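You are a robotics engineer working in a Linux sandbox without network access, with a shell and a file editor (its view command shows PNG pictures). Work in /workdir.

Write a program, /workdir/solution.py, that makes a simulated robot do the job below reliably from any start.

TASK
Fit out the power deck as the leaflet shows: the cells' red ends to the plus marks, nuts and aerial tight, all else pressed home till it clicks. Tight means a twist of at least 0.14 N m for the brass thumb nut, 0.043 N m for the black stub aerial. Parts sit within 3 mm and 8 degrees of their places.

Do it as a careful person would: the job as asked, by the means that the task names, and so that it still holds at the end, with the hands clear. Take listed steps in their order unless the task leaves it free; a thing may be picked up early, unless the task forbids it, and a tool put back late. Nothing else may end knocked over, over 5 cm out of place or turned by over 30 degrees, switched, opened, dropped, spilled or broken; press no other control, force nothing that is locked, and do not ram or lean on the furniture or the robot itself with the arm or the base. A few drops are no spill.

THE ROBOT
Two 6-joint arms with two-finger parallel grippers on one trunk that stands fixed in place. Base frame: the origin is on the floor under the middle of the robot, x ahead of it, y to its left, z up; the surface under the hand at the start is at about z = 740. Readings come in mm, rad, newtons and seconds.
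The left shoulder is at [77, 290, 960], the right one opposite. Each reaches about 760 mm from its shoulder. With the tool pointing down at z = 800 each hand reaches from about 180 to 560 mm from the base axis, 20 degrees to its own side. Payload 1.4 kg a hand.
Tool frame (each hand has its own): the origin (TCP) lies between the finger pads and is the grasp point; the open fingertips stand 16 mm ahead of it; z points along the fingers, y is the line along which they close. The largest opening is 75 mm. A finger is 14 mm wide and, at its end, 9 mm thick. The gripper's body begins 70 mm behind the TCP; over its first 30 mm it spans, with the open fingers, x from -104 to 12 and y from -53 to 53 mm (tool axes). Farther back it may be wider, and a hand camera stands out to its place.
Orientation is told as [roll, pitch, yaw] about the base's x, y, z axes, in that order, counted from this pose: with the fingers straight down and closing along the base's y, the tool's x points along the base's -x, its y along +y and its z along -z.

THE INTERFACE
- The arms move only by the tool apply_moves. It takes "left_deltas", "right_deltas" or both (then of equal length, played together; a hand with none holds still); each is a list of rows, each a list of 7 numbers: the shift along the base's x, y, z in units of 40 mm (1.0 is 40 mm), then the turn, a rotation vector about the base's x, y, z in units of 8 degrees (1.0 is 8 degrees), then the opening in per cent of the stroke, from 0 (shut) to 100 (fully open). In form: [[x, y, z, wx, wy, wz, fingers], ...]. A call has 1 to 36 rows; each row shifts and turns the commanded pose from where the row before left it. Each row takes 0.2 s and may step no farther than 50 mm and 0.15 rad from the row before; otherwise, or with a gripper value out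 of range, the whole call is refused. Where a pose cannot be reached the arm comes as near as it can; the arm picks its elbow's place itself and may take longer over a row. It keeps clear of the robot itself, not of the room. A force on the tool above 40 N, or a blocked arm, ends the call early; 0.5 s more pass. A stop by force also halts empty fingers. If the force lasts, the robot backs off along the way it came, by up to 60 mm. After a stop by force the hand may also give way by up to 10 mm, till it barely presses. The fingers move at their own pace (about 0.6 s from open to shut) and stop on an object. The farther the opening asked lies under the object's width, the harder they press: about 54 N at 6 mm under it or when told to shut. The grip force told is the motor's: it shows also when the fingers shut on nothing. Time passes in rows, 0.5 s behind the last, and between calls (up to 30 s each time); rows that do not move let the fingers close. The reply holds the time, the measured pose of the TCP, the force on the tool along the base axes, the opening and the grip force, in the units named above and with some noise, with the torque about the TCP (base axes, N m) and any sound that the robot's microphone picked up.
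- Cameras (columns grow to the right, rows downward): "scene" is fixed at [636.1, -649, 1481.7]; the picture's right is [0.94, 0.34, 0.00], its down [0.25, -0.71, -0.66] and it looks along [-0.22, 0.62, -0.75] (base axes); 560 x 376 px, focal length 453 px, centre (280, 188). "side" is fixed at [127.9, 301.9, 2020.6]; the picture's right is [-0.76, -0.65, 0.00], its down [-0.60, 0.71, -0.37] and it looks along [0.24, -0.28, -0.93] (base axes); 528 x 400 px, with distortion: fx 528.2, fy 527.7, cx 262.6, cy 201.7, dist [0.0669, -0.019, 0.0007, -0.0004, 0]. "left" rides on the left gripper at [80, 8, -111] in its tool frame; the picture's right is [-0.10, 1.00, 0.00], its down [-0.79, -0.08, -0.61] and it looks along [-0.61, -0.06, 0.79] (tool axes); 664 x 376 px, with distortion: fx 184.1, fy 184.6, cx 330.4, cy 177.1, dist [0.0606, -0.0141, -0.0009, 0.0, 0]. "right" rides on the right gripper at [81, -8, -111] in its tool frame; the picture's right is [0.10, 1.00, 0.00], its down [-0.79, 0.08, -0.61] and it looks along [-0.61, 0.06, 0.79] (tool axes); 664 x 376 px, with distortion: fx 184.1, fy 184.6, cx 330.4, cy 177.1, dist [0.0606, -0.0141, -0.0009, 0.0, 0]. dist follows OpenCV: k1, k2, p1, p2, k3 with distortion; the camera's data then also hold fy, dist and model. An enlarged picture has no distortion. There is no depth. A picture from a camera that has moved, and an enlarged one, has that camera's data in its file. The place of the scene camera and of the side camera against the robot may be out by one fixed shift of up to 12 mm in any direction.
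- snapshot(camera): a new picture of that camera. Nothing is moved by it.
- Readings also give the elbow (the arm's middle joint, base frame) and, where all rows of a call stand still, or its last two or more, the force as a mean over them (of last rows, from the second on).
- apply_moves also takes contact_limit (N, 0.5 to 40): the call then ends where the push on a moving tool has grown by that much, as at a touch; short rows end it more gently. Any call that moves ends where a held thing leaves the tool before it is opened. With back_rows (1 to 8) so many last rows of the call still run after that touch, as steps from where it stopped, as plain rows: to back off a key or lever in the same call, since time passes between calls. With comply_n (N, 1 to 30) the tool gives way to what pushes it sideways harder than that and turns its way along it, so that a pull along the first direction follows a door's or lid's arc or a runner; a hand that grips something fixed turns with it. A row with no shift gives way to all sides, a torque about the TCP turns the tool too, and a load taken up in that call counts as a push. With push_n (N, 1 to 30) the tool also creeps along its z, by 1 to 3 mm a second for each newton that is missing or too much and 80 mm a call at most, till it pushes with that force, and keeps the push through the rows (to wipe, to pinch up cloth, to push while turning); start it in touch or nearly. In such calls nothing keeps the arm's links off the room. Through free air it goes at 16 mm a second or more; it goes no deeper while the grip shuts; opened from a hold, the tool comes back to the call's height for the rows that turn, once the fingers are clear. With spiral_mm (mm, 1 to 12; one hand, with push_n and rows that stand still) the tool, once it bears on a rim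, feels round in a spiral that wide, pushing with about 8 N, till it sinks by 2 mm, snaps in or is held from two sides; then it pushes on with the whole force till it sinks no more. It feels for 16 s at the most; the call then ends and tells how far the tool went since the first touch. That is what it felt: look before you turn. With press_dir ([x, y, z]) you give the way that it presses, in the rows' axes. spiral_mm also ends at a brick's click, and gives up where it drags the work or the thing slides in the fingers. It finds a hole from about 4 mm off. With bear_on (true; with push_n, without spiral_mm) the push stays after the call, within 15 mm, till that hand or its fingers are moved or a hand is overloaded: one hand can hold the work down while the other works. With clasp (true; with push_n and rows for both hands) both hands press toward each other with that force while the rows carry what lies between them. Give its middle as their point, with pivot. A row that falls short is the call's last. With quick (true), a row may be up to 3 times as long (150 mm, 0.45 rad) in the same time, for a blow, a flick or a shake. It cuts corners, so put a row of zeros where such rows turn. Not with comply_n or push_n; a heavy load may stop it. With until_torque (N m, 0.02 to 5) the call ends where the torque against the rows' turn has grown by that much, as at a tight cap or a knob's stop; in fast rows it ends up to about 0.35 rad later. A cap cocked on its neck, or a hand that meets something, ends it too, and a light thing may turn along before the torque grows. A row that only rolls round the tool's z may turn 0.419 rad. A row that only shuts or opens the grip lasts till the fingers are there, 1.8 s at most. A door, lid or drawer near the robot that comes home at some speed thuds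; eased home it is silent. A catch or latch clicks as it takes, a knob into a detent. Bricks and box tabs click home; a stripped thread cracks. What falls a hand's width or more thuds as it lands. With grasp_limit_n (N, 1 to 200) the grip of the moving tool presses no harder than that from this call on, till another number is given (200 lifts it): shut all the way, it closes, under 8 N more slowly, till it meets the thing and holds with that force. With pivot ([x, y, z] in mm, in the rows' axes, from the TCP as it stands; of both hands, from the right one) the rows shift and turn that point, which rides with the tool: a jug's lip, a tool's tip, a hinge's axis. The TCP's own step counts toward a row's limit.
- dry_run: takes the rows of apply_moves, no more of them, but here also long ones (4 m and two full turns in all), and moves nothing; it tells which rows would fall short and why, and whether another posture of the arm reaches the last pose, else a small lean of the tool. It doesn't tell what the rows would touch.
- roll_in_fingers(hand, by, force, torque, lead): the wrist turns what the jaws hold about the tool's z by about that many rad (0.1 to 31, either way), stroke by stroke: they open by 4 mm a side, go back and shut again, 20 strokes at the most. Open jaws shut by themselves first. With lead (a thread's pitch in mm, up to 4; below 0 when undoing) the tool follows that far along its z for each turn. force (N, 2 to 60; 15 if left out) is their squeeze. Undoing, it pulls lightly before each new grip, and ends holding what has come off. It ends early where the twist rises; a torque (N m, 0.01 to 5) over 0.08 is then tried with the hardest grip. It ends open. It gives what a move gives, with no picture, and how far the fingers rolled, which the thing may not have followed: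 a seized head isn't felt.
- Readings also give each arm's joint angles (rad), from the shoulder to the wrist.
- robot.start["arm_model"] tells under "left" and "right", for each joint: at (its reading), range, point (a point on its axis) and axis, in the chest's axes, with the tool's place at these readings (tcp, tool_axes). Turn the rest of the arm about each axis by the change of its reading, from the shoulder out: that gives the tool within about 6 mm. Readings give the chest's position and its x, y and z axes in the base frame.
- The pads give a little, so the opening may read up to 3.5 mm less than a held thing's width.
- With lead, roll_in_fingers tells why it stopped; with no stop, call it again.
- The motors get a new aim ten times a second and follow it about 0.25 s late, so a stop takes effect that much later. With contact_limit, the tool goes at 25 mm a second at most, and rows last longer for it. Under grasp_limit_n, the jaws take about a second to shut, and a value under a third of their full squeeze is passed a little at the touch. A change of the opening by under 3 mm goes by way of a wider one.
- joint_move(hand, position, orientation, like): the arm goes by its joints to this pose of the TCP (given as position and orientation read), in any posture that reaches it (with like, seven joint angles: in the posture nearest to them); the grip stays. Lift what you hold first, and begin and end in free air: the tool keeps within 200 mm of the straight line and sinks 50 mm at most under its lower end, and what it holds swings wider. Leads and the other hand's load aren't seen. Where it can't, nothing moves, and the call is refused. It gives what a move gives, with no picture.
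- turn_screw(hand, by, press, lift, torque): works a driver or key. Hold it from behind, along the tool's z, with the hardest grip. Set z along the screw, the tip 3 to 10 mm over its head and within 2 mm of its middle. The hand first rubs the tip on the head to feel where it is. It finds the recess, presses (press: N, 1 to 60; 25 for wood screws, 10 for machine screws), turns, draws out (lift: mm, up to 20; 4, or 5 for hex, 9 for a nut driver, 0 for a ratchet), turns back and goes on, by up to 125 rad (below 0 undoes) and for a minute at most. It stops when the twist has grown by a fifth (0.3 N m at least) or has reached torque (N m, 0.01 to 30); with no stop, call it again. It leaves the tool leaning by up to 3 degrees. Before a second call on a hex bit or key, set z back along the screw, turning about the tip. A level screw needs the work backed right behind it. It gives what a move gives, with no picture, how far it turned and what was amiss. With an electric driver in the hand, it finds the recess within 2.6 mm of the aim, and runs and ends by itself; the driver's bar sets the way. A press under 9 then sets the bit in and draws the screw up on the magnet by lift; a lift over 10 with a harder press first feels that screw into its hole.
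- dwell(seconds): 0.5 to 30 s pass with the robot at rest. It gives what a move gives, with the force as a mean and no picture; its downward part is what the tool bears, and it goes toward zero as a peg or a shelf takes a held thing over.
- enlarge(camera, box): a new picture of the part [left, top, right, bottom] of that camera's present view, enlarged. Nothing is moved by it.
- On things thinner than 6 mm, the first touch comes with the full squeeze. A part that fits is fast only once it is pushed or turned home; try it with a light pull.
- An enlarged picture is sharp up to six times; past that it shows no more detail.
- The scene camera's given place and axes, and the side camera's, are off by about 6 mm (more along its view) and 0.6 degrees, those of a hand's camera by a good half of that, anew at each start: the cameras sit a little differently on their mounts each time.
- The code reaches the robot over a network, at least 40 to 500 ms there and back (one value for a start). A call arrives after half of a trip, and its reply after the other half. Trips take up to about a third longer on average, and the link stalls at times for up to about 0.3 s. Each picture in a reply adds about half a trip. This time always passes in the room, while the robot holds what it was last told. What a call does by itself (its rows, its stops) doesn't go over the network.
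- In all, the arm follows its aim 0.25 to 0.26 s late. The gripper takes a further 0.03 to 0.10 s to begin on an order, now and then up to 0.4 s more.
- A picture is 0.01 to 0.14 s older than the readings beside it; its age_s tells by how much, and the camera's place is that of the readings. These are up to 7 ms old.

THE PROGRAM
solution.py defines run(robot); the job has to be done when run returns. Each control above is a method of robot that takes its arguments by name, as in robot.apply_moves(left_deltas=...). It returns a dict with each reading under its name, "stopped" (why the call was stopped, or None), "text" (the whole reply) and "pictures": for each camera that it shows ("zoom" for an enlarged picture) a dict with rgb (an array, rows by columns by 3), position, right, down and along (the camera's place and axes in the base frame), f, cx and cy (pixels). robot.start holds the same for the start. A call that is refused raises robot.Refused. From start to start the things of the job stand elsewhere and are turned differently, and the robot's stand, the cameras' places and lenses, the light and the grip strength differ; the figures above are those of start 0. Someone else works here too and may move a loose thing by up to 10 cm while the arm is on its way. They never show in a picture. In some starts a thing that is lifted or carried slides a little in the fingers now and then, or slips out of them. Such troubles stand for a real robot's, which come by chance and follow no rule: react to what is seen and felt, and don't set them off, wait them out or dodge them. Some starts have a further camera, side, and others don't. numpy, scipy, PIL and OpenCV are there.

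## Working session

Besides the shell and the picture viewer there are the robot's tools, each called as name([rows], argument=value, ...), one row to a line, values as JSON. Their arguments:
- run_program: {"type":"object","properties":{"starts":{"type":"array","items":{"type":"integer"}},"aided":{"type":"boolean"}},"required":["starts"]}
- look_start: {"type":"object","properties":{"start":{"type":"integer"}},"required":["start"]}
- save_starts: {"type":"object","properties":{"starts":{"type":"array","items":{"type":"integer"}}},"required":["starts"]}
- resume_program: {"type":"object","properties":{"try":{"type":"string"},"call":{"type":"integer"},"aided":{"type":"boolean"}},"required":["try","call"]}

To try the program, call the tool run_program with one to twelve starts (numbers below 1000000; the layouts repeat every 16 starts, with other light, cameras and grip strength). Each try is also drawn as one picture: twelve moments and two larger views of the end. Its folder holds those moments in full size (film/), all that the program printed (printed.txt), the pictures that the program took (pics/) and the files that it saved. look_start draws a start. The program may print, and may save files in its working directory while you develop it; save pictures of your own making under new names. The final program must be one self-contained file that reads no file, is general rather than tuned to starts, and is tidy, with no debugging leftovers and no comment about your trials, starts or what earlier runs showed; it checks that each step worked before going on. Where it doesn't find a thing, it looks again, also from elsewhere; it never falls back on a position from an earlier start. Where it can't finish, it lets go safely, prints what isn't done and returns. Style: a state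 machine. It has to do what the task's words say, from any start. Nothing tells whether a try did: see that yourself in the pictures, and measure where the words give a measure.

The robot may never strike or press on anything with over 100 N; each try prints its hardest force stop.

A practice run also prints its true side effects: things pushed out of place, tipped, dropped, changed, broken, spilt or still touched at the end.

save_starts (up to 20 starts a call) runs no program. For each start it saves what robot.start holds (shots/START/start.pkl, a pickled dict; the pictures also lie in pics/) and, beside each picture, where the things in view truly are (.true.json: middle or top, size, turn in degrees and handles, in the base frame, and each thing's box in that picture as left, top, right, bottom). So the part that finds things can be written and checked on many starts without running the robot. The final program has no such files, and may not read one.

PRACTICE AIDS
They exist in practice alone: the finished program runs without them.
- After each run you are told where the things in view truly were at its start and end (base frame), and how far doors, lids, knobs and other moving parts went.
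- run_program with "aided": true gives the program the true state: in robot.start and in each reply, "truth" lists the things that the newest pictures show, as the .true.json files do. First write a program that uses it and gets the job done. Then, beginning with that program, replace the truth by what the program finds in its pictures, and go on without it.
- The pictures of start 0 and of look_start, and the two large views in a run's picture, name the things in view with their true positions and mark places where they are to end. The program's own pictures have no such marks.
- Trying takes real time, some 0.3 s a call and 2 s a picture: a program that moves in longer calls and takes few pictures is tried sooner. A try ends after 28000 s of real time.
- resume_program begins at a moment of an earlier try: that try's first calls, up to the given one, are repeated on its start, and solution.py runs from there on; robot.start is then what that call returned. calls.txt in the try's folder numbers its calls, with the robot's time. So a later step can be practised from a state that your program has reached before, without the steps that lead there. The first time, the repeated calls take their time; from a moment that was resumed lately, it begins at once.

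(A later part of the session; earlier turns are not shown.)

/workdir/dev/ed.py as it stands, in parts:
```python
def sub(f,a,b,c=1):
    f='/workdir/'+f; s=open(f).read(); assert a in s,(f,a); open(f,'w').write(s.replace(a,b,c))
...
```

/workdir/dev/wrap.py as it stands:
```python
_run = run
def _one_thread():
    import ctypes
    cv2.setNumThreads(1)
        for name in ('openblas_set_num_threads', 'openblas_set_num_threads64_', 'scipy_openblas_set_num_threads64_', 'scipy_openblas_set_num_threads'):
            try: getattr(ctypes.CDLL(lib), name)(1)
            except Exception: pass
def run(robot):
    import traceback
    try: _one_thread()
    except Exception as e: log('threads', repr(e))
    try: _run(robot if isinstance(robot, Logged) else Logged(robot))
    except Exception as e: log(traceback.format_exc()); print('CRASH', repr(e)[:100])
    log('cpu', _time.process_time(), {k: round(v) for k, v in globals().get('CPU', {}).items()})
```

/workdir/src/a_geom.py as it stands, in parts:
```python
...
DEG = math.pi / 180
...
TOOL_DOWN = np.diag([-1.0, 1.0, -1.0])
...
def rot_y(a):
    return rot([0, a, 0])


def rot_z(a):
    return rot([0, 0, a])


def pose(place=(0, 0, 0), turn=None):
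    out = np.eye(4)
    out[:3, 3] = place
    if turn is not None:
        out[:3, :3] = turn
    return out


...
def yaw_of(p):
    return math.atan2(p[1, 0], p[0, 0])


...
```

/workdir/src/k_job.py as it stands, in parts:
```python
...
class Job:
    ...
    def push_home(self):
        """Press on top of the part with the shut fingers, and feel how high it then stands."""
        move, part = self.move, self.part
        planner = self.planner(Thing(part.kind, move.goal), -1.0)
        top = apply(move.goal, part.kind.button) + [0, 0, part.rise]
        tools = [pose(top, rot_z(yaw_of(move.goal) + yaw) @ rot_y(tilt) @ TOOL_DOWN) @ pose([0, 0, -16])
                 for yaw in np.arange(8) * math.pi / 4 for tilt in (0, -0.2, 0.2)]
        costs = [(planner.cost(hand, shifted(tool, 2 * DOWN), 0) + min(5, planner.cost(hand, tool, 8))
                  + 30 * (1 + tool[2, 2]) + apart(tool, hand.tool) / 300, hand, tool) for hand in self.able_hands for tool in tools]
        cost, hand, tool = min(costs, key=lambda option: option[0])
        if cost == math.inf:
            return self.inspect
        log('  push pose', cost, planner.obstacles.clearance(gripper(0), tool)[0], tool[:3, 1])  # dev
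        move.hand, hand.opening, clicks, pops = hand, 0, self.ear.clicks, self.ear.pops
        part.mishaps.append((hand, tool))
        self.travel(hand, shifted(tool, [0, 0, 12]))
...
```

```bash
cd /workdir; cat src/e_kit.py; cat dev/t3.py dev/var.py dev/wrap.py dev/mk.sh
```

```text
# ---------------------------------------------------------------------------
# The kit. Each part's frame has its origin under its middle and lies parallel
# to the deck's once the part is seated. The deck's origin is on its plate,
# with x toward the arming socket and y toward the board's side.
# ---------------------------------------------------------------------------

DECK_Z = TABLE_Z + 9


def deck_solids():
    faint = dict(rounding=0.4, trust=0.45)
    solids = [box(0, 0, 220, 100, -5, 0, CREAM, 0.4), box(0, 0, 256, 110, -9, -5, SLATE, **faint)]
    for s in (1, -1):
        solids += [box(0, s * 52.8, 24, 5.2, -5, 3.2, SLATE, **faint), box(s * 112.8, 0, 5.2, 16, -5, 3.2, SLATE, **faint),
                   spot(s * 122, 0, 7, -4.3, STEEL, 0.3), patch(-23, s * 17, 9, 9, 0.05, RED),
                   box(-88, s * 39.7, 15.4, 15.4, 0, 23.3, CREAM, **faint), box(-66, s * 17, 56, 10, 0, 4.3, CREAM, **faint),
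                   cylinder(-88, s * 39.7, 3.8, 21.3, 29.1, BRASS, 1.2, sides=12, crease=0)]
        for t in (1, -1):
            solids += [box(t * 103.8, s * 52.8, 14.5, 5.2, -5, 3.2, SLATE, **faint),
                       box(t * 112.8, s * 45.8, 5.2, 19.2, -5, 3.2, SLATE, **faint),
                       box(-66 + t * 35.05, s * 17, 3.3, 18, 0, 19.8, CREAM, **faint)]
            solids += [box(-66 + t * 24, s * 17 + u * 10.9, 5.8, 2.9, 0, 16, CREAM, **faint) for u in (1, -1)]
    solids += [cylinder(x, y, 8, 0, 8, CREAM, sides=16, **faint) for x, y in ((-6, 41), (46, 41), (98, 41), (46, 0))]
    for x in (-6, 98):
        solids += [cylinder(x, 0, 10, 0, 8, CREAM, sides=16, **faint), cylinder(x, 0, 4.8, 8, 16.5, STEEL, sides=12, **faint)]
    solids += [cylinder(x, -33, 3.8, -1, 5.7, BRASS, 1.0, sides=12, crease=0) for x in (20, 40)]
    return solids + socket(74, -33, 19.35, 12.35, 0, 7, YELLOW, 2.3, 1.0)


def board_solids():
    solids = [box(0, 0, 119.9, 57.9, 0, 1.7, GREEN), cylinder(52, 18, 7.7, 1.7, 10.5, SLATE, 0.4, sides=16)]
    solids += [spot(x, -19, 6, 1.7, SLATE) for x in (-52, 52)]
    for x, y, width, depth in ((-44, 14, 15.7, 21.7), (-14, 14, 15.7, 21.7), (26, 14, 27.3, 17.3), (22, -17, 17.3, 15.3)):
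        solids += socket(x, y, width, depth, 1.7, 8.75, BLACK, 2.3, 1.15)
    for x, colour in ((-26, RED), (-4, BLUE)):
        solids += socket(x, -16, 7.8, 20.8, 1.7, 8.7, colour, 2.8, 1.5)
    return solids


def nut_solids():
    return [cylinder(0, 0, 22.2, 9.3, 17.7, BRASS, 0.4, sides=32), cylinder(0, 0, 10.8, 0, 9.8, BRASS, 0.4),
            spot(0, 0, 5.8, 17.7, BLACK, 0.7)]


def cell_solids():
    lying = pose([0, 0, 9], rot_y(90 * DEG))
    return [s.placed(lying) for s in (cylinder(0, 0, 18, -32.4, 30.6, TEAL, 0.4, sides=32),
                                      cylinder(0, 0, 18.1, 19.4, 30.5, RED, sides=32, crease=1),
                                      cylinder(0, 0, 6, 29.6, 32.4, STEEL, sides=12, trust=0.3))]


def clamp_solids():
    return [box(0, 0, 16, 94, 0, 10.6, ORANGE, 0.7)]


def charger_solids():
    return [box(0, 0, 22, 12, 0, 7.4, BLACK), box(0, 0, 31.8, 21.9, 7.4, 8.8, GREEN),
            box(9.45, 0, 14.7, 13.9, 8.8, 16.1, STEEL, 0.6), box(-8, 0, 10, 10, 8.8, 15.5, SLATE, 1.5)]


def driver_solids():
    return [box(0, 0, 10, 16, 0, 7.4, BLACK), box(0, 0, 16, 21.9, 7.4, 8.8, PURPLE),
            box(0, 0, 13.9, 13.9, 8.8, 9.6, STEEL, trust=0.4),
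            *[box(i * 3.2, 0, 1.1, 13.9, 9.3, 19.9, STEEL, trust=0.6) for i in range(-2, 3)]]


def relay_solids():
    return [box(0, 0, 12, 10, 0, 7.5, BLACK), box(0, 0, 17.8, 15.8, 7.2, 25, BLACK, 0.9)]


def fuse_solids(colour):
    return [box(0, 0, 5.4, 18.9, 7.5, 19.9, colour, 0.6), *[box(0, y, 0.8, 5, 0, 7.8, STEEL) for y in (-4.75, 4.75)]]


def receiver_solids():
    return [box(0, 0, 35.65, 21.8, 0, 14.95, GREY, 1.6), cylinder(8.9, 0, 5.75, 14, 19.9, BRASS, 0.7, sides=16),
            patch(-7.9, 0, 15.85, 13.85, 15, WHITE)]


def link_solids():
    around, rings = np.arange(8) * math.pi / 4, []
    for a, z in [(0, 20.2), *[(a, 27.1) for a in np.linspace(0, math.pi, 7)], (math.pi, 20.2)]:
        radius = 4.6 + 1.8 * np.cos(around)
        rings.append(np.c_[radius * math.cos(a), 1.8 * np.sin(around), z + radius * math.sin(a)])
    return [box(0, 0, 14.15, 7.1, 0, 7.6, YELLOW), box(0, 0, 19.1, 12, 7.3, 21, YELLOW, 1.0),
            *[Solid(a, b, RED, smooth=True, trust=0.4, crease=0) for a, b in zip(rings, rings[1:])]]


def aerial_solids():
    return [cylinder(0, 0, 14.4, 0, 8.5, BRASS, 0.3, crease=0.6), cylinder(0, 0, 13.8, 8.5, 22.8, BLACK, crease=0),
            cylinder(0, 0, 13.8, 22.8, 31.3, BLACK, top=5.3, crease=0),
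            cylinder(0, 0, 5.6, 30.3, 62.6, BLACK, 0.6, top=4.65, sides=12, crease=0)]


def stand_solids():
    return [box(0, 0, 124, 63.5, 0, 8, GREY), *[patch(x, 0, 2, 15, 8, BLACK) for x in (20, 48)],
            *[box(x, y, 6, 3, 8, 12, GREY, trust=0.4) for x in (-50, -6) for y in (-27.8, -8.1, 8.1, 27.8)]]


def rest_solids():
    return [box(x, 0, 8, 64, 0, 10, WOOD) for x in (-36, 36)] + [box(0, 0, 64, 12, 0, 10, WOOD)]


def finger_solids(gap, sections, rounding=0.0):
    """Both fingers in the tool's frame, from sections (z, front x, back x, inner y, outer y)."""
    solids = []
    for s in (1, -1):
        rings = [[(x, s * (gap / 2 + y), z) for x, y in ((back, inner), (front, inner), (front, outer), (back, outer))]
                 for z, front, back, inner, outer in sections]
        solids += [Solid(a, b, SLATE, rounding, crease=0) for a, b in zip(rings, rings[1:])]
    return solids


def fingertips(gap):
    """The ends of the fingers, exactly as they show."""
    shape = Shape(finger_solids(gap, [(15.1, 6.1, -4.45, 0.8, 2.27), (-4, 6.15, -22.3, 1.0, 5.63)], 0.85), 0.35)
    shape.trust *= shape.points[:, 2] > -2.5
    return shape


@functools.lru_cache(None)
def hand_in_view(gap):
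    """What of the gripper is in its own camera's way."""
    sections = (16, 7, -5.3, 0, 3.1), (-13, 7.2, -31, 0.2, 8), (-48, 8.3, -61.2, 2, 21), (-64, 9, -102, 2, 23)
    return Shape(finger_solids(gap, sections) + [box(-46, 0, 116, 110, -105, -64, SLATE), box(-44, 0, 70, 80, -210, -100, SLATE)], 50)


@functools.lru_cache(None)
def gripper(gap):
    """The room taken by the fingers, the gripper's body, the wrist and the camera on its rod."""
    steps = (16, 4.5, 7, -7, 9), (4.5, -13, 7.5, -31, 9.5), (-13, -30, 8.5, -46, 15), (-30, -48, 10, -62, 22), (-48, -62, 12, -104, 26)
    fingers = [box((front + back) / 2, s * (gap + thick) / 2, front - back, thick, start, end, SLATE)
               for end, start, front, back, thick in steps for s in (1, -1)]
    camera = box(0, 0, 28, 46, -28, 1, SLATE).placed(pose([80, 0, -111], rot_y(-37.5 * DEG)))
    return Shape(fingers + [box(-46, 0, 122, 114, -105, -62, SLATE), box(-44, 0, 76, 86, -210, -100, SLATE),
                            box(35, 0, 100, 34, -150, -124, SLATE), camera], 50)


class Kind:
    """A kind of thing: its shape, how it lies about, where the fingers can pinch it and how it goes in.

    `fold` is how often a turn about z brings it back to itself (0: always). A pinch is the axis along which the
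    fingers close, and the middle and size of the box that they close on. Above `floor` a seated part is free to grip.
    It meets its guides `entry` mm above its seat and is surely in them below `caught`. It is pressed home at `button`.
    """

    def __init__(self, name, solids, fold, pinches=(), floor=0.0, entry=7.0, caught=None, button=None, thread=None,
                 lying=None, raised=0.0):
        self.name, self.shape, self.fold, self.thread = name, Shape(solids, 0.8), fold, thread
        self.floor, self.entry, self.caught = floor, entry, caught or entry - 2.7
        self.pinches = [(axis, np.array(middle, float), np.array(size, float)) for axis, middle, size in pinches]
        low, high = self.shape.corners.min(0), self.shape.corners.max(0)
        self.middle, self.radius, self.top = (low + high) / 2, norm(high - low) / 2, high[2]
        self.button = button or (0, 0, self.top)
        self.bounds = box(*self.middle[:2], *(high - low)[:2], low[2], high[2], GREY)
        self.symmetries = [pose(turn=rot_z(k * 2 * math.pi / (fold or 24))) for k in range(fold or 24)]
        self.usual = self.posture(np.eye(3) if lying is None else lying, raised)
        self.at_rest = self.posture(np.eye(3)) if raised else self.usual

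    @property
    def clicks(self):
        return self is not BOARD and not self.thread

    def lowest(self, where):
        return min(apply(where, solid.rings)[..., 2].min() - solid.rounding for solid in self.shape.solids)

    def posture(self, turn, raised=0.0):
        rest = pose(-turn @ self.middle, turn)
        rest[2, 3] += raised - self.lowest(rest)
        fold = self.fold if abs(turn[2, 2]) > 0.99 else 1
        count = math.ceil(max(24, 1.25 * self.radius) / fold) if fold else 1
        return Posture(self.shape, rest, np.arange(count) * 2 * math.pi / count / (fold or 1))

    def turns_left(self, posture):
        """How many quarter turns lie between a posture and the proper one."""
        nearest = max(self.at_rest.rest[2, :3] @ symmetry[:3, :3] @ posture.rest[2, :3] for symmetry in self.symmetries)
        return math.acos(np.clip(nearest, -1, 1)) / (math.pi / 2)

    def centre_of_mass(self):
        points = [solid.rings.reshape(-1, 3) for solid in self.shape.solids]
        return np.average([p.mean(0) for p in points], axis=0, weights=[spatial.ConvexHull(p).volume for p in points])

    def postures(self):
        """The ways in which the part can come to rest on the table, the proper one first."""
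        faces = spatial.ConvexHull(self.shape.corners - self.centre_of_mass).equations
        faces = faces[np.argsort(-faces[:, 3])]
        stable = ((faces[:, :3] * -faces[:, 3:]) @ faces[:, :3].T + faces[:, 3] < 1e-3).all(1) & (faces[:, 3] > 2.2 * faces[0, 3])
        found = [self.at_rest]
        for up in -faces[stable & (self is not CELL), :3]:
            up = up if self.fold else np.array([norm(up[:2]), 0, up[2]])
            up = up if len(self.shape.solids) > 1 else np.abs(up)
            if all(other.rest[2, :3] @ turn[:3, :3] @ up < math.cos(12 * DEG) for other in found for turn in self.symmetries):
                found.append(self.posture(rot_y(-math.acos(np.clip(up[2], -1, 1))) @ rot_z(-math.atan2(up[1], up[0]))))
        return found


class Thread:
    """How a part is screwed down: the width that the fingers close on, the height of their tips above its seat, their
    squeeze in newtons as the threads meet and for the last turn, and the twist in N m that is asked for."""

    def __init__(self, width, height, starting_grip, final_grip, tight):
        self.width, self.height, self.starting_grip, self.final_grip, self.tight = width, height, starting_grip, final_grip, tight


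class Seat:
    """Where a part belongs: on the deck itself, or on the part in another seat. `beside` is a free spot as high."""

    def __init__(self, kind, place, on=None, beside=(0, 0, 0)):
        self.kind, self.pose, self.on, self.beside = kind, pose(place), on, beside


X, Y = 0, 1
DECK = Kind('deck', deck_solids(), 1)
STAND = Kind('stand', stand_solids(), 1)
STAND_BASE = Shape(stand_solids()[:1])
REST = Kind('board rest', rest_solids(), 2)
BOARD = Kind('board', board_solids(), 1, [(Y, (22, -1, 5.2), (17, 47.3, 7)), (X, (-29, 14, 5.2), (45.7, 21, 7))], 1.7, 8.5, 2.5,
             button=(-4, -16, 8.7), raised=10)
NUT = Kind('thumb nut', nut_solids(), 0, [(Y, (0, 0, 13.5), (5, 22.2, 8.4))], 10.3, 6.8, 6.1,
           thread=Thread(22.2, 11.8, 12, 200, 0.14))
CELL = Kind('cell', cell_solids(), 1, [(Y, (0, 0, 9), (16, 18, 9))], 2, 15.5)
CLAMP = Kind('clamp', clamp_solids(), 2, [(X, (0, 0, 5.3), (16, 16, 10))], 0.5, 5.8)
CHARGER = Kind('charger', charger_solids(), 1, [(Y, (7, 0, 12.4), (10, 13.9, 7)), (X, (1.9, 0, 12.2), (29.8, 9, 6.4))], 8.8)
DRIVER = Kind('driver', driver_solids(), 2, [(axis, (0, 0, 14.6), (13.9, 13.9, 10.5)) for axis in (X, Y)], 10.5)
RELAY = Kind('relay', relay_solids(), 2, [(axis, (0, 0, 16), (17.8, 15.8, 17)) for axis in (X, Y)], 8)
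FUSES = RED_FUSE, BLUE_FUSE = [
    Kind(name, fuse_solids(colour), 2, [(Y, (0, 0, 13.7), (5.4, 18.9, 12.4))], 4, lying=rot_y(90 * DEG))
    for name, colour in (('red fuse', RED), ('blue fuse', BLUE))]
RECEIVER = Kind('receiver', receiver_solids(), 1, [(Y, (0, 0, 8.5), (16, 21.8, 11)), (X, (0, 0, 8.5), (35.7, 16, 11))], 3, 5.7,
                button=(-9, 0, 15))
LINK = Kind('arming link', link_solids(), 2, [(axis, (0, 0, 14), (19.1, 12, 12)) for axis in (Y, X)], 7.5)
AERIAL = Kind('aerial', aerial_solids(), 0, [(Y, (0, 0, 17), (4, 13.8, 11))], 10.5, 5, 3.8,
              thread=Thread(13.8, 14.5, 8, 38, 0.043))

# The leaflet, step by step
BOARD_SEAT, RECEIVER_SEAT = Seat(BOARD, (46, 19, 8)), Seat(RECEIVER, (30, -33, 0))
LEAFLET = [[BOARD_SEAT],
           [Seat(NUT, (-6, 0, 9.7), beside=(12.5, 0, 0)), Seat(NUT, (98, 0, 9.7), beside=(-12.5, 0, 0))],
           [Seat(CELL, (-66, 17, 4.3)), Seat(CELL, (-66, -17, 4.3))],
           [Seat(CLAMP, (-88, 0, 23.3))],
           [Seat(CHARGER, (26, 14, 1.7), BOARD_SEAT), *[Seat(DRIVER, (x, 14, 1.7), BOARD_SEAT) for x in (-44, -14)]],
           [Seat(BLUE_FUSE, (-4, -16, 1.7), BOARD_SEAT), Seat(RED_FUSE, (-26, -16, 1.7), BOARD_SEAT),
            Seat(RELAY, (22, -17, 1.7), BOARD_SEAT)],
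           [RECEIVER_SEAT],
           [Seat(LINK, (74, -33, 0)), Seat(AERIAL, (9, 0, 15.1), RECEIVER_SEAT, beside=(-17, 0, 0))]]
SEATS = [seat for step in LEAFLET for seat in step]
KINDS = list(dict.fromkeys(seat.kind for seat in SEATS))

# Upright faces of the jig that a fuse's blades can be pushed against: x points out of each
WALLS = [pose(place, rot_z(facing * DEG)) for z in (-3, -1.2) for s in (1, -1) for place, facing in (
    *[((x, s * 55.4, z), s * 90) for x in (-106, 0, 106)], *[((s * 115.4, y, z), 90 - s * 90) for y in (-45.8, 45.8)])]
# experiment: subsets and variants by start number, skip a part on failure, time limit
import re as _re
def setup(self, robot):
    global START, T0, ONLY, SKIPPED, LIMIT, TRIES
    START=int(_re.findall(r'start(\d+)',_os.getcwd())[-1]) if 'start' in _os.getcwd() else int(_re.findall(r'(\d+)',_os.getcwd())[-1])
    T0=_time.time(); SKIPPED=[]; ONLY=KINDS; LIMIT=3300; TRIES=6
    variant(START); log('variant',START,_os.getcwd(),[k.name for k in ONLY],PIVOT_GRIP,AERIAL.thread.starting_grip)
Job.setup=setup
Job.empty_seats=property(lambda j:[s for s in SEATS if (not j.bench or s not in j.bench.fitted) and s.kind in ONLY and s not in SKIPPED and _time.time()-T0<LIMIT])
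def give_up(self,why):
    log('GIVE UP',why); print('skip:',why)
    if self.part is None or len(SKIPPED)>4: return None
    for h in self.hands:
        if h.held: h.held=None; h.grip(h.gap+8); h.shift([0,0,30])
    SKIPPED.append(self.part.seats[0]); self.part=self.move=None; self.troubles=0
    return self.choose
Job.give_up=give_up
def _limited(f,test):
    def g(self):
        if test(self.part) or _time.time()-T0>LIMIT+200: return self.give_up('many tries')
        return f(self)
    g.__name__=f.__name__; return g
Job.plan=_limited(Job.plan,lambda p:p.tries>TRIES); Job.replan=_limited(Job.replan,lambda p:p.tries>TRIES+1); Job.search=_limited(Job.search,lambda p:p.searches>2)
_calibrate=Job.calibrate
def calibrate(self):
    state=_calibrate(self)
    if self.sought: self.sought={k:n for k,n in self.sought.items() if k in ONLY}
    return state
Job.calibrate=calibrate
DROPS=[]; RNG=None
def variant(n):
    global LIMIT, TRIES, RNG
    LIMIT=4300; TRIES=9; RNG=np.random.default_rng(n)
    plan={0:[NUT,RELAY],1:[DRIVER,AERIAL],2:[CHARGER,LINK],3:[CLAMP,RECEIVER],4:[DRIVER,NUT],5:[RELAY,RED_FUSE],6:[],7:[]}
    DROPS[:]=plan[(n//16)%8]
_carry=Job.carry
def carry(self):
    hand=self.move.hand
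    if self.part.kind in DROPS:
        DROPS.remove(self.part.kind)
        for _ in range(200):
            to=unit((self.bench.deck[:3,3]-hand.tool[:3,3])*[1,1,0])*RNG.uniform(0,60)
            target=shifted(hand.tool,to+[0,0,RNG.uniform(15,60)])@pose(turn=rot_y(RNG.choice([-1,1])*RNG.uniform(30,65)*DEG)@rot_x(RNG.uniform(-25,25)*DEG))
            if hand.model.margin(target)>.1 and room_at(hand,self.bench.obstacles(),hand.bulk(),target)>15:
                self.travel(hand,target); log('DROP',self.part.kind.name,(hand.tool@hand.held.pose)[2])
                hand.held=None; hand.grip(hand.gap+14); raise Slip('dropped on purpose')
    return _carry(self)
Job.carry=carry
import collections as _c
CPU=_c.Counter()
def _timed(owner,name):
    f=getattr(owner,name) if owner else globals()[name]
    def g(*a,**k):
        t=_time.process_time()
        try: return f(*a,**k)
        finally: CPU[name]+=_time.process_time()-t
    g.__name__=name
    if owner: setattr(owner,name,g)
    else: globals()[name]=g
for _o,_n in ((View,'find'),(Hand,'sight'),(Planner,'fetching'),(None,'route'),(None,'viewpoint'),(Job,'measure_held'),(Job,'approach'),(Job,'inspect'),(Job,'calibrate'),(Job,'find_deck'),(Job,'replan'),(None,'_dump'),(Bench,'set_fitted'),(Bench,'rest'),(View,'__init__'),(ArmModel,'learn')): _timed(_o,_n)
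_run = run
def _one_thread():
    import ctypes
    cv2.setNumThreads(1)
        for name in ('openblas_set_num_threads', 'openblas_set_num_threads64_', 'scipy_openblas_set_num_threads64_', 'scipy_openblas_set_num_threads'):
            try: getattr(ctypes.CDLL(lib), name)(1)
            except Exception: pass
def run(robot):
    import traceback
    try: _one_thread()
    except Exception as e: log('threads', repr(e))
    try: _run(robot if isinstance(robot, Logged) else Logged(robot))
    except Exception as e: log(traceback.format_exc()); print('CRASH', repr(e)[:100])
    log('cpu', _time.process_time(), {k: round(v) for k, v in globals().get('CPU', {}).items()})
#!/bin/bash
# mk.sh [dev files...] : build solution.py from src (+ dev wrappers)
cd /workdir; cat src/[a-z]_*.py > solution.py; if [ $# -gt 0 ]; then cat dev/log.py "$@" >> solution.py; fi; python3 -m py_compile solution.py && wc -l solution.py
```

```bash
cd /workdir; cat > /tmp/e.py <<'EOF'
exec(open('/workdir/dev/ed.py').read())
sub('k_job', '''        tools = [pose(top, rot_z(yaw_of(move.goal) + yaw) @ rot_y(tilt) @ TOOL_DOWN) @ pose([0, 0, -16])
                 for yaw in np.arange(8) * math.pi / 4 for tilt in (0, -0.2, 0.2)]
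''', '''        leans = [np.eye(3), *[turn(angle) for turn in (rot_x, rot_y) for angle in (-0.2, 0.2)]]
        tools = [pose(top, rot_z(yaw_of(move.goal) + yaw * DEG) @ lean @ TOOL_DOWN) @ pose([0, 0, -16])
                 for yaw in range(0, 360, 15) for lean in leans]
''')
sub('e_kit', 'button=(-9, 0, 15))', 'button=(-11, 0, 15))')
EOF
cat dev/ed.py; python3 /tmp/e.py; nproc; free -g; sed -n 1,40p src/a_geom.py; cat dev/x_run.py dev/log.py; grep -h "^.*cpu" runs/024_start*/dbg.txt | cut -c1-200
```

```text
def sub(f,a,b,c=1):
    f='/workdir/'+f; s=open(f).read(); assert a in s,(f,a); open(f,'w').write(s.replace(a,b,c))
def between(f,a,b,new):
    f='/workdir/'+f; s=open(f).read(); i=s.index(a); j=s.index(b,i) if b else len(s); open(f,'w').write(s[:i]+new+s[j:])
2
               total        used        free      shared  buff/cache   available
Mem:               3           0           3           0           0           3
Swap:              0           0           0
import functools
import itertools
import math

import cv2
import numpy as np
from scipy import ndimage, spatial
from scipy.spatial.transform import Rotation

# ---------------------------------------------------------------------------
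# Geometry: poses are 4 x 4 matrices, lengths are in mm, angles in rad
# ---------------------------------------------------------------------------

TABLE_Z = 740.0
DEG = math.pi / 180
DOWN = np.array([0.0, 0.0, -1.0])
TOOL_DOWN = np.diag([-1.0, 1.0, -1.0])


def rot(vector):
    """The matrix of a rotation vector."""
    angle = math.hypot(*vector) or 1e-12
    x, y, z = (float(part) / angle for part in vector)
    s, c = math.sin(angle), math.cos(angle)
    k = 1 - c
    return np.array([[k * x * x + c, k * x * y - s * z, k * x * z + s * y],
                     [k * x * y + s * z, k * y * y + c, k * y * z - s * x],
                     [k * x * z - s * y, k * y * z + s * x, k * z * z + c]])


def rotvec(m):
    axis = m[2, 1] - m[1, 2], m[0, 2] - m[2, 0], m[1, 0] - m[0, 1]
    length = math.hypot(*axis) or 1e-12
    angle = math.atan2(length, m[0, 0] + m[1, 1] + m[2, 2] - 1)
    return np.array(axis) * (angle / length) if angle < 3 else Rotation.from_matrix(m[:3, :3]).as_rotvec()


def rot_x(a):
    return rot([a, 0, 0])

# dev driver: logs states, keeps a pickled job for resume_program
import io as _io, os as _os, zlib as _zlib, base64 as _b64
_SEATS = list(SEATS)
class _P(_pickle.Pickler):
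    def persistent_id(s, o):
        if isinstance(o, Logged): return ('robot',)
        if isinstance(o, Kind): return ('kind', o.name)
        if isinstance(o, Shape): return ('shape',)
        if isinstance(o, Seat): return ('seat', _SEATS.index(o))
        if isinstance(o, Posture): return ('none',)
        if isinstance(o, type) and o.__module__ == __name__: return ('class', o.__name__)
        if isinstance(o, np.ndarray) and o.dtype == np.uint8 and o.ndim == 3: return ('zeros', o.shape)
    def reducer_override(s, o):
        return NotImplemented
def _dump(job, state):
    b = _io.BytesIO(); places = job.bench.places; job.bench.places = None
    _P(b).dump((job, state.__name__)); job.bench.places = places
    with open('states.pkl', 'ab') as f: _pickle.dump((_R[0].n - 1, state.__name__, job.part and job.part.kind.name, _zlib.compress(b.getvalue())), f)
def _load(robot, blob):
    kinds = {k.name: k for k in globals().values() if isinstance(k, Kind)}
    class U(_pickle.Unpickler):
        def persistent_load(s, p):
            return robot if p[0] == 'robot' else _SEATS[p[1]] if p[0] == 'seat' else kinds[p[1]] if p[0] == 'kind' else globals()[p[1]] if p[0] == 'class' else np.zeros(p[1], np.uint8) if p[0] == 'zeros' else None
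    job, name = U(_io.BytesIO(_zlib.decompress(blob))).load()
    job.bench.places = Bench(job.bench.deck).places; job.bench.set_fitted(None, None)
    for h in job.hands: getattr(h.model, 'set_errors', id)(h.model.errors)
    for t in job.bench.things + [job.thing] * bool(job.thing): t.__dict__.setdefault('runners_up', [])
    if not hasattr(job.bench, 'mat'): job.bench.mat = np.zeros_like(job.bench.seen)
    fresh = Job.__new__(Job); fresh.__dict__.update(_fresh(robot, job)); fresh.__dict__.update({k: v for k, v in job.__dict__.items() if k != 'postures'})
    return fresh, name
def _fresh(robot, job):
    global Hand
    H = Hand; Hand = lambda *a: None
    try: return Job(robot).__dict__
    finally: Hand = H
RESUME = None
def _begin(robot):
    if RESUME is None:
        job = Job(robot); return job, job.find_deck
    job, name = _load(robot, _b64.b64decode(RESUME)); return job, getattr(job, name)
def run(robot):
    job, state = _begin(robot)
    if hasattr(job, 'setup'): job.setup(robot)
    while state:
        name = getattr(state, '__name__', 'recover')
        if job.bench and name not in ('survey', 'recover'): _dump(job, state)
        if name == 'choose': log('== choose  t', max(h.time for h in job.hands), 'cpu', round(_time.process_time()))
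        try: state = state()
        except (Trouble, robot.Refused) as trouble: state = functools.partial(job.recover, trouble)
        except Exception as e:
            import traceback; log(traceback.format_exc()); print('CRASH', repr(e)[:80]); job.troubles += 10; state = functools.partial(job.recover, e)
    log('END', job.failure, [s.kind.name for s in job.empty_seats], 'ear', job.ear.clicks, job.ear.pops); print('END', job.failure, len(job.empty_seats))


# ---- development only ----
import pickle as _pickle, time as _time
np.set_printoptions(precision=2, suppress=True, linewidth=200)
_LOG = None; _R = [None]
def log(*a):
    global _LOG
    if _LOG is None: _LOG = open('dbg.txt', 'w', buffering=1)
    if a and isinstance(a[0], str) and a[0] == 'sight':
        _, h, fit, guess = a; d = difference(guess, fit.pose)
        if fit.count: d = motion_at(fit.pose[:3, :3] @ fit.outline.points.mean(0)) @ d
        a = ('sight', h.side, 'score %.2f' % fit.score, fit.count, d[:3], d[3:] / DEG)
    print(_R[0].n - 1 if _R[0] else '', *[round(x, 2) if isinstance(x, float) else x for x in a], file=_LOG)
def keep(tag, **things):
    with open('keep.pkl', 'ab') as f: _pickle.dump((_R[0].n - 1, tag, things), f)
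class Logged:
    def __init__(self, robot):
        self._r = robot; self.Refused = robot.Refused; self.start = robot.start; self.log = []; self.n = 0
        self.f = open('log.pkl', 'wb'); _R[0] = self
        self._put('start', {}, robot.start, 0)
    def _put(self, name, kw, r, dt):
        r2 = dict(r); r2['pictures'] = {c: {k: v for k, v in p.items() if k != 'rgb'} for c, p in r.get('pictures', {}).items()}
        _pickle.dump((self.n, name, kw, r2, dt), self.f); self.f.flush(); self.n += 1
    def __getattr__(self, name):
        def call(**kw):
            t = _time.time()
            r = getattr(self._r, name)(**kw)
            self._put(name, kw, r, _time.time() - t)
            return r
        return call
64 == choose  t 225.7 cpu 59
114 == choose  t 382.3 cpu 123
144 == choose  t 436.5 cpu 133
163 == choose  t 479.5 cpu 142
187 == choose  t 539.4 cpu 156
213 == choose  t 604.8 cpu 170
233 == choose  t 659.7 cpu 185
334 == choose  t 922.5 cpu 203
357 == choose  t 972.7 cpu 211
379 == choose  t 1026.9 cpu 220
384 == choose  t 1049.6 cpu 231
479 == choose  t 1314.2 cpu 251
514 == choose  t 1382.2 cpu 263
551 == choose  t 1444.2 cpu 272
588 == choose  t 1507.0 cpu 281
617 == choose  t 1553.3 cpu 291
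646 == choose  t 1602.7 cpu 302
663 == choose  t 1642.2 cpu 316
693 == choose  t 1710.2 cpu 341
746 == choose  t 1800.5 cpu 363
769 == choose  t 1852.9 cpu 376
824 == choose  t 1936.7 cpu 393
847 == choose  t 2004.5 cpu 415
874 == choose  t 2063.3 cpu 426
901 == choose  t 2110.4 cpu 431
929 == choose  t 2156.6 cpu 441
957 == choose  t 2208.8 cpu 449
990 == choose  t 2268.7 cpu 459
1011 == choose  t 2305.9 cpu 462
1121 == choose  t 2530.5 cpu 481
1123 cpu 481.56 {'learn': 6, 'find_deck': 6, '_dump': 4, 'sight': 83, 'route': 10, 'calibrate': 18, 'viewpoint': 4, '__init__': 16, 'find': 194, 'rest': 0, 'fetching': 65, 'approach': 48, 'measure_hel
61 == choose  t 185.8 cpu 63
92 == choose  t 243.5 cpu 80
108 == choose  t 277.5 cpu 89
124 == choose  t 312.9 cpu 102
151 == choose  t 362.0 cpu 115
245 == choose  t 586.0 cpu 134
347 == choose  t 821.8 cpu 149
384 == choose  t 873.5 cpu 165
426 == choose  t 933.6 cpu 174
461 == choose  t 985.7 cpu 183
492 == choose  t 1033.2 cpu 193
527 == choose  t 1085.4 cpu 205
561 == choose  t 1132.5 cpu 217
585 == choose  t 1176.6 cpu 226
642 == choose  t 1255.9 cpu 245
665 == choose  t 1290.2 cpu 253
735 == choose  t 1383.9 cpu 276
756 == choose  t 1439.9 cpu 296
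781 == choose  t 1496.3 cpu 309
807 == choose  t 1544.7 cpu 315
849 == choose  t 1621.2 cpu 338
878 == choose  t 1665.7 cpu 351
909 == choose  t 1711.7 cpu 360
1022 == choose  t 1904.5 cpu 377
1024 cpu 377.65 {'learn': 5, 'find_deck': 6, '_dump': 4, 'sight': 84, 'route': 9, 'calibrate': 18, 'viewpoint': 2, '__init__': 13, 'find': 98, 'rest': 0, 'fetching': 58, 'approach': 56, 'measure_held'
62 == choose  t 195.1 cpu 61
91 == choose  t 250.5 cpu 78
95 == choose  t 266.3 cpu 83
191 == choose  t 491.2 cpu 97
289 == choose  t 725.4 cpu 109
325 == choose  t 794.5 cpu 126
360 == choose  t 841.1 cpu 134
390 == choose  t 886.5 cpu 146
418 == choose  t 928.8 cpu 155
434 == choose  t 960.0 cpu 167
460 == choose  t 1023.0 cpu 192
486 == choose  t 1107.3 cpu 223
510 == choose  t 1163.4 cpu 243
542 == choose  t 1204.7 cpu 251
576 == choose  t 1258.0 cpu 263
601 == choose  t 1296.7 cpu 271
655 == choose  t 1375.4 cpu 283
714 == choose  t 1458.2 cpu 302
746 == choose  t 1509.8 cpu 314
780 == choose  t 1567.6 cpu 326
813 == choose  t 1624.4 cpu 339
831 == choose  t 1657.0 cpu 342
835 == choose  t 1664.8 cpu 350
852 == choose  t 1698.7 cpu 357
877 == choose  t 1742.0 cpu 368
900 == choose  t 1784.7 cpu 373
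1004 == choose  t 1984.3 cpu 397
1006 cpu 397.82 {'learn': 5, 'find_deck': 6, '_dump': 4, 'sight': 84, 'route': 10, 'calibrate': 17, 'viewpoint': 2, '__init__': 13, 'find': 84, 'rest': 0, 'fetching': 62, 'approach': 78, 'measure_held
60 == choose  t 173.7 cpu 50
64 == choose  t 188.2 cpu 63
95 == choose  t 232.5 cpu 74
189 == choose  t 449.6 cpu 89
287 == choose  t 686.3 cpu 109
309 == choose  t 720.9 cpu 115
351 == choose  t 773.6 cpu 125
395 == choose  t 830.8 cpu 135
431 == choose  t 878.5 cpu 142
457 == choose  t 917.2 cpu 151
473 == choose  t 951.4 cpu 158
488 == choose  t 981.0 cpu 168
504 == choose  t 1013.1 cpu 179
531 == choose  t 1059.1 cpu 187
565 == choose  t 1104.5 cpu 200
569 == choose  t 1117.6 cpu 210
584 == choose  t 1147.7 cpu 220
599 == choose  t 1175.8 cpu 229
617 == choose  t 1209.3 cpu 235
643 == choose  t 1256.1 cpu 245
647 == choose  t 1264.1 cpu 251
702 == choose  t 1452.0 cpu 344
708 == choose  t 1478.5 cpu 358
713 == choose  t 1502.4 cpu 370
717 == choose  t 1523.3 cpu 380
722 == choose  t 1550.3 cpu 392
727 == choose  t 1576.4 cpu 403
729 == choose  t 1585.4 cpu 405
787 == choose  t 1677.2 cpu 428
840 == choose  t 1755.1 cpu 449
869 == choose  t 1794.8 cpu 460
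892 == choose  t 1839.9 cpu 468
906 == choose  t 1868.9 cpu 479
934 == choose  t 1934.3 cpu 511
955 == choose  t 1980.8 cpu 527
978 == choose  t 2022.1 cpu 538
1003 == choose  t 2058.6 cpu 547
1027 == choose  t 2094.4 cpu 555
1052 == choose  t 2128.7 cpu 560
1054 == choose  t 2133.9 cpu 564
1072 == choose  t 2172.3 cpu 576
1094 == choose  t 2215.9 cpu 588
1119 == choose  t 2267.1 cpu 599
1147 == choose  t 2303.9 cpu 610
1165 == choose  t 2352.1 cpu 624
1189 == choose  t 2403.3 cpu 641
1279 == choose  t 2514.8 cpu 682
1364 == choose  t 2620.8 cpu 718
1366 cpu 718.22 {'learn': 9, 'find_deck': 6, '_dump': 6, 'sight': 112, 'route': 11, 'calibrate': 18, 'viewpoint': 5, '__init__': 22, 'find': 284, 'rest': 0, 'fetching': 95, 'approach': 104, 'measure_h
89 == choose  t 318.4 cpu 92
128 == choose  t 387.0 cpu 110
150 == choose  t 429.4 cpu 115
242 == choose  t 684.0 cpu 134
336 == choose  t 951.3 cpu 152
356 == choose  t 991.1 cpu 158
387 == choose  t 1046.2 cpu 165
423 == choose  t 1107.3 cpu 178
452 == choose  t 1162.4 cpu 185
469 == choose  t 1210.2 cpu 204
492 == choose  t 1277.4 cpu 226
524 == choose  t 1342.2 cpu 241
557 == choose  t 1401.9 cpu 252
587 == choose  t 1448.6 cpu 259
629 == choose  t 1570.5 cpu 303
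683 == choose  t 1741.5 cpu 353
688 == choose  t 1757.8 cpu 358
705 == choose  t 1796.1 cpu 366
717 == choose  t 1826.5 cpu 374
742 == choose  t 1879.7 cpu 390
746 == choose  t 1890.5 cpu 397
748 == choose  t 1899.4 cpu 399
772 == choose  t 1947.9 cpu 413
826 == choose  t 2049.9 cpu 431
856 == choose  t 2106.6 cpu 439
877 == choose  t 2155.5 cpu 446
910 == choose  t 2215.5 cpu 463
972 == choose  t 2373.0 cpu 481
1019 == choose  t 2496.0 cpu 494
1067 == choose  t 2618.7 cpu 508
1112 == choose  t 2731.2 cpu 522
1112 == choose  t 2731.2 cpu 522
1219 == choose  t 2975.3 cpu 543
1221 cpu 543.24 {'learn': 7, 'find_deck': 6, '_dump': 4, 'sight': 79, 'route': 11, 'calibrate': 18, 'viewpoint': 11, '__init__': 24, 'find': 223, 'rest': 0, 'fetching': 52, 'approach': 52, 'measure_he
64 == choose  t 199.6 cpu 69
98 == choose  t 255.5 cpu 90
198 == choose  t 483.8 cpu 106
294 == choose  t 710.7 cpu 125
331 == choose  t 766.9 cpu 139
353 == choose  t 805.9 cpu 144
390 == choose  t 856.3 cpu 153
409 == choose  t 897.0 cpu 165
422 == choose  t 923.8 cpu 176
439 == choose  t 951.3 cpu 190
459 == choose  t 988.0 cpu 199
487 == choose  t 1029.6 cpu 208
759 == choose  t 1487.2 cpu 459
810 == choose  t 1653.5 cpu 540
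857 == choose  t 1807.0 cpu 609
869 == choose  t 1850.0 cpu 628
874 == choose  t 1868.8 cpu 641
879 == choose  t 1893.6 cpu 655
883 == choose  t 1917.6 cpu 667
888 == choose  t 1946.6 cpu 678
893 == choose  t 1973.2 cpu 690
898 == choose  t 1998.2 cpu 700
900 == choose  t 2008.0 cpu 702
950 == choose  t 2067.8 cpu 721
964 == choose  t 2095.9 cpu 731
971 == choose  t 2130.1 cpu 753
976 == choose  t 2153.9 cpu 763
981 == choose  t 2177.8 cpu 773
986 == choose  t 2200.4 cpu 782
991 == choose  t 2225.2 cpu 794
996 == choose  t 2250.5 cpu 806
1001 == choose  t 2277.5 cpu 819
1006 == choose  t 2304.3 cpu 832
1008 == choose  t 2310.0 cpu 835
1077 == choose  t 2408.5 cpu 866
1130 == choose  t 2478.5 cpu 877
1132 cpu 877.5 {'learn': 12, 'find_deck': 6, '_dump': 5, 'sight': 119, 'route': 8, 'calibrate': 18, 'viewpoint': 6, '__init__': 23, 'find': 306, 'rest': 1, 'fetching': 109, 'approach': 109, 'measure_h
59 == choose  t 191.8 cpu 53
95 == choose  t 249.8 cpu 67
114 == choose  t 294.1 cpu 74
132 == choose  t 332.7 cpu 84
153 == choose  t 380.1 cpu 98
180 == choose  t 443.2 cpu 112
276 == choose  t 694.1 cpu 136
365 == choose  t 924.5 cpu 155
402 == choose  t 984.9 cpu 164
434 == choose  t 1035.3 cpu 173
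471 == choose  t 1098.0 cpu 185
498 == choose  t 1139.3 cpu 193
514 == choose  t 1181.2 cpu 209
526 == choose  t 1232.5 cpu 237
540 == choose  t 1270.5 cpu 256
563 == choose  t 1317.1 cpu 271
583 == choose  t 1359.0 cpu 280
610 == choose  t 1403.5 cpu 291
641 == choose  t 1460.3 cpu 306
651 == choose  t 1483.8 cpu 313
677 == choose  t 1534.4 cpu 324
743 == choose  t 1636.3 cpu 348
767 == choose  t 1682.0 cpu 359
823 == choose  t 1766.3 cpu 380
854 == choose  t 1813.8 cpu 389
875 == choose  t 1854.9 cpu 395
909 == choose  t 1911.0 cpu 405
943 == choose  t 1976.9 cpu 416
965 == choose  t 2015.6 cpu 420
1076 == choose  t 2228.9 cpu 441
1078 cpu 441.36 {'learn': 8, 'find_deck': 6, '_dump': 4, 'sight': 100, 'route': 10, 'calibrate': 19, 'viewpoint': 3, '__init__': 15, 'find': 110, 'rest': 0, 'fetching': 68, 'approach': 80, 'measure_he
61 == choose  t 204.7 cpu 58
95 == choose  t 263.1 cpu 76
184 == choose  t 510.5 cpu 90
276 == choose  t 767.6 cpu 107
311 == choose  t 831.2 cpu 121
349 == choose  t 890.0 cpu 129
353 == choose  t 905.3 cpu 133
407 == choose  t 988.6 cpu 147
430 == choose  t 1029.4 cpu 151
458 == choose  t 1082.5 cpu 164
504 == choose  t 1158.3 cpu 180
535 == choose  t 1208.9 cpu 191
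560 == choose  t 1262.8 cpu 202
616 == choose  t 1362.1 cpu 216
636 == choose  t 1401.5 cpu 225
691 == choose  t 1494.0 cpu 242
709 == choose  t 1532.1 cpu 249
732 == choose  t 1574.5 cpu 259
764 == choose  t 1654.8 cpu 276
793 == choose  t 1706.2 cpu 292
822 == choose  t 1758.8 cpu 299
851 == choose  t 1817.0 cpu 308
952 == choose  t 2043.4 cpu 332
954 cpu 332.06 {'learn': 6, 'find_deck': 6, '_dump': 3, 'sight': 95, 'route': 8, 'calibrate': 19, 'viewpoint': 2, '__init__': 13, 'find': 76, 'rest': 0, 'fetching': 38, 'approach': 40, 'measure_held':
74 == choose  t 221.3 cpu 70
109 == choose  t 281.1 cpu 88
201 == choose  t 511.4 cpu 104
301 == choose  t 753.8 cpu 121
336 == choose  t 810.5 cpu 139
373 == choose  t 865.3 cpu 149
393 == choose  t 899.4 cpu 153
416 == choose  t 933.8 cpu 160
469 == choose  t 1006.4 cpu 173
493 == choose  t 1053.6 cpu 179
521 == choose  t 1098.0 cpu 190
548 == choose  t 1146.1 cpu 203
580 == choose  t 1202.7 cpu 219
604 == choose  t 1244.5 cpu 230
636 == choose  t 1314.1 cpu 244
681 == choose  t 1409.9 cpu 279
745 == choose  t 1501.9 cpu 299
769 == choose  t 1553.8 cpu 316
823 == choose  t 1631.5 cpu 332
854 == choose  t 1680.7 cpu 341
882 == choose  t 1734.2 cpu 351
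912 == choose  t 1784.9 cpu 360
934 == choose  t 1822.6 cpu 365
1030 == choose  t 2023.1 cpu 385
1032 cpu 386.03 {'learn': 6, 'find_deck': 6, '_dump': 4, 'sight': 90, 'route': 10, 'calibrate': 18, 'viewpoint': 2, '__init__': 14, 'find': 85, 'rest': 0, 'fetching': 47, 'approach': 53, 'measure_held
58 == choose  t 197.9 cpu 52
89 == choose  t 249.1 cpu 64
182 == choose  t 525.6 cpu 82
279 == choose  t 812.0 cpu 100
320 == choose  t 891.4 cpu 113
357 == choose  t 957.1 cpu 124
408 == choose  t 1044.8 cpu 138
438 == choose  t 1097.9 cpu 148
468 == choose  t 1161.2 cpu 164
498 == choose  t 1218.6 cpu 176
521 == choose  t 1270.9 cpu 184
613 == choose  t 1440.8 cpu 217
638 == choose  t 1487.5 cpu 223
688 == choose  t 1575.6 cpu 239
731 == choose  t 1654.0 cpu 255
754 == choose  t 1699.1 cpu 260
781 == choose  t 1761.9 cpu 271
810 == choose  t 1813.2 cpu 280
907 == choose  t 2038.9 cpu 299
909 cpu 299.9 {'learn': 6, 'find_deck': 6, '_dump': 3, 'sight': 96, 'route': 8, 'calibrate': 17, 'viewpoint': 2, '__init__': 12, 'find': 63, 'rest': 0, 'fetching': 32, 'approach': 29, 'measure_held': 
68 == choose  t 200.7 cpu 74
97 == choose  t 242.6 cpu 85
189 == choose  t 465.1 cpu 97
284 == choose  t 683.2 cpu 112
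307 == choose  t 728.7 cpu 124
339 == choose  t 774.3 cpu 133
370 == choose  t 818.4 cpu 142
419 == choose  t 878.0 cpu 154
448 == choose  t 916.1 cpu 163
476 == choose  t 962.5 cpu 172
521 == choose  t 1021.4 cpu 186
546 == choose  t 1057.0 cpu 193
601 == choose  t 1139.2 cpu 212
625 == choose  t 1189.5 cpu 234
694 == choose  t 1274.6 cpu 248
724 == choose  t 1314.8 cpu 259
753 == choose  t 1363.7 cpu 276
781 == choose  t 1409.7 cpu 290
1010 == choose  t 1777.5 cpu 356
1012 cpu 355.64 {'learn': 10, 'find_deck': 19, '_dump': 4, 'sight': 118, 'route': 9, 'calibrate': 19, 'viewpoint': 2, '__init__': 13, 'find': 60, 'rest': 0, 'fetching': 28, 'approach': 27, 'measure_he
72 == choose  t 227.1 cpu 70
102 == choose  t 284.2 cpu 81
192 == choose  t 517.5 cpu 95
291 == choose  t 767.1 cpu 113
325 == choose  t 828.0 cpu 133
351 == choose  t 882.2 cpu 139
387 == choose  t 940.1 cpu 148
419 == choose  t 991.9 cpu 155
466 == choose  t 1066.3 cpu 173
492 == choose  t 1112.5 cpu 184
519 == choose  t 1160.5 cpu 198
543 == choose  t 1213.6 cpu 210
597 == choose  t 1316.5 cpu 230
620 == choose  t 1359.2 cpu 238
675 == choose  t 1448.5 cpu 256
711 == choose  t 1508.4 cpu 269
742 == choose  t 1561.4 cpu 278
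782 == choose  t 1630.5 cpu 295
887 == choose  t 1851.3 cpu 316
889 cpu 316.86 {'learn': 4, 'find_deck': 6, '_dump': 3, 'sight': 87, 'route': 8, 'calibrate': 19, 'viewpoint': 2, '__init__': 11, 'find': 79, 'rest': 0, 'fetching': 38, 'approach': 33, 'measure_held':Traceback (most recent call last):
  File "/tmp/e.py", line 2, in <module>
    sub('k_job', '''        tools = [pose(top, rot_z(yaw_of(move.goal) + yaw) @ rot_y(tilt) @ TOOL_DOWN) @ pose([0, 0, -16])
    ~~~^^^^^^^^^^^^^^^^^^^^^^^^^^^^^^^^^^^^^^^^^^^^^^^^^^^^^^^^^^^^^^^^^^^^^^^^^^^^^^^^^^^^^^^^^^^^^^^^^^^^^^^^^^^^^^^^^^^^^
                     for yaw in np.arange(8) * math.pi / 4 for tilt in (0, -0.2, 0.2)]
                     ^^^^^^^^^^^^^^^^^^^^^^^^^^^^^^^^^^^^^^^^^^^^^^^^^^^^^^^^^^^^^^^^^
    ...<2 lines>...
                     for yaw in range(0, 360, 15) for lean in leans]
                     ^^^^^^^^^^^^^^^^^^^^^^^^^^^^^^^^^^^^^^^^^^^^^^^
    ''')
    ^^^^
  File "<string>", line 2, in sub
FileNotFoundError: [Errno 2] No such file or directory: '/workdir/k_job'
```

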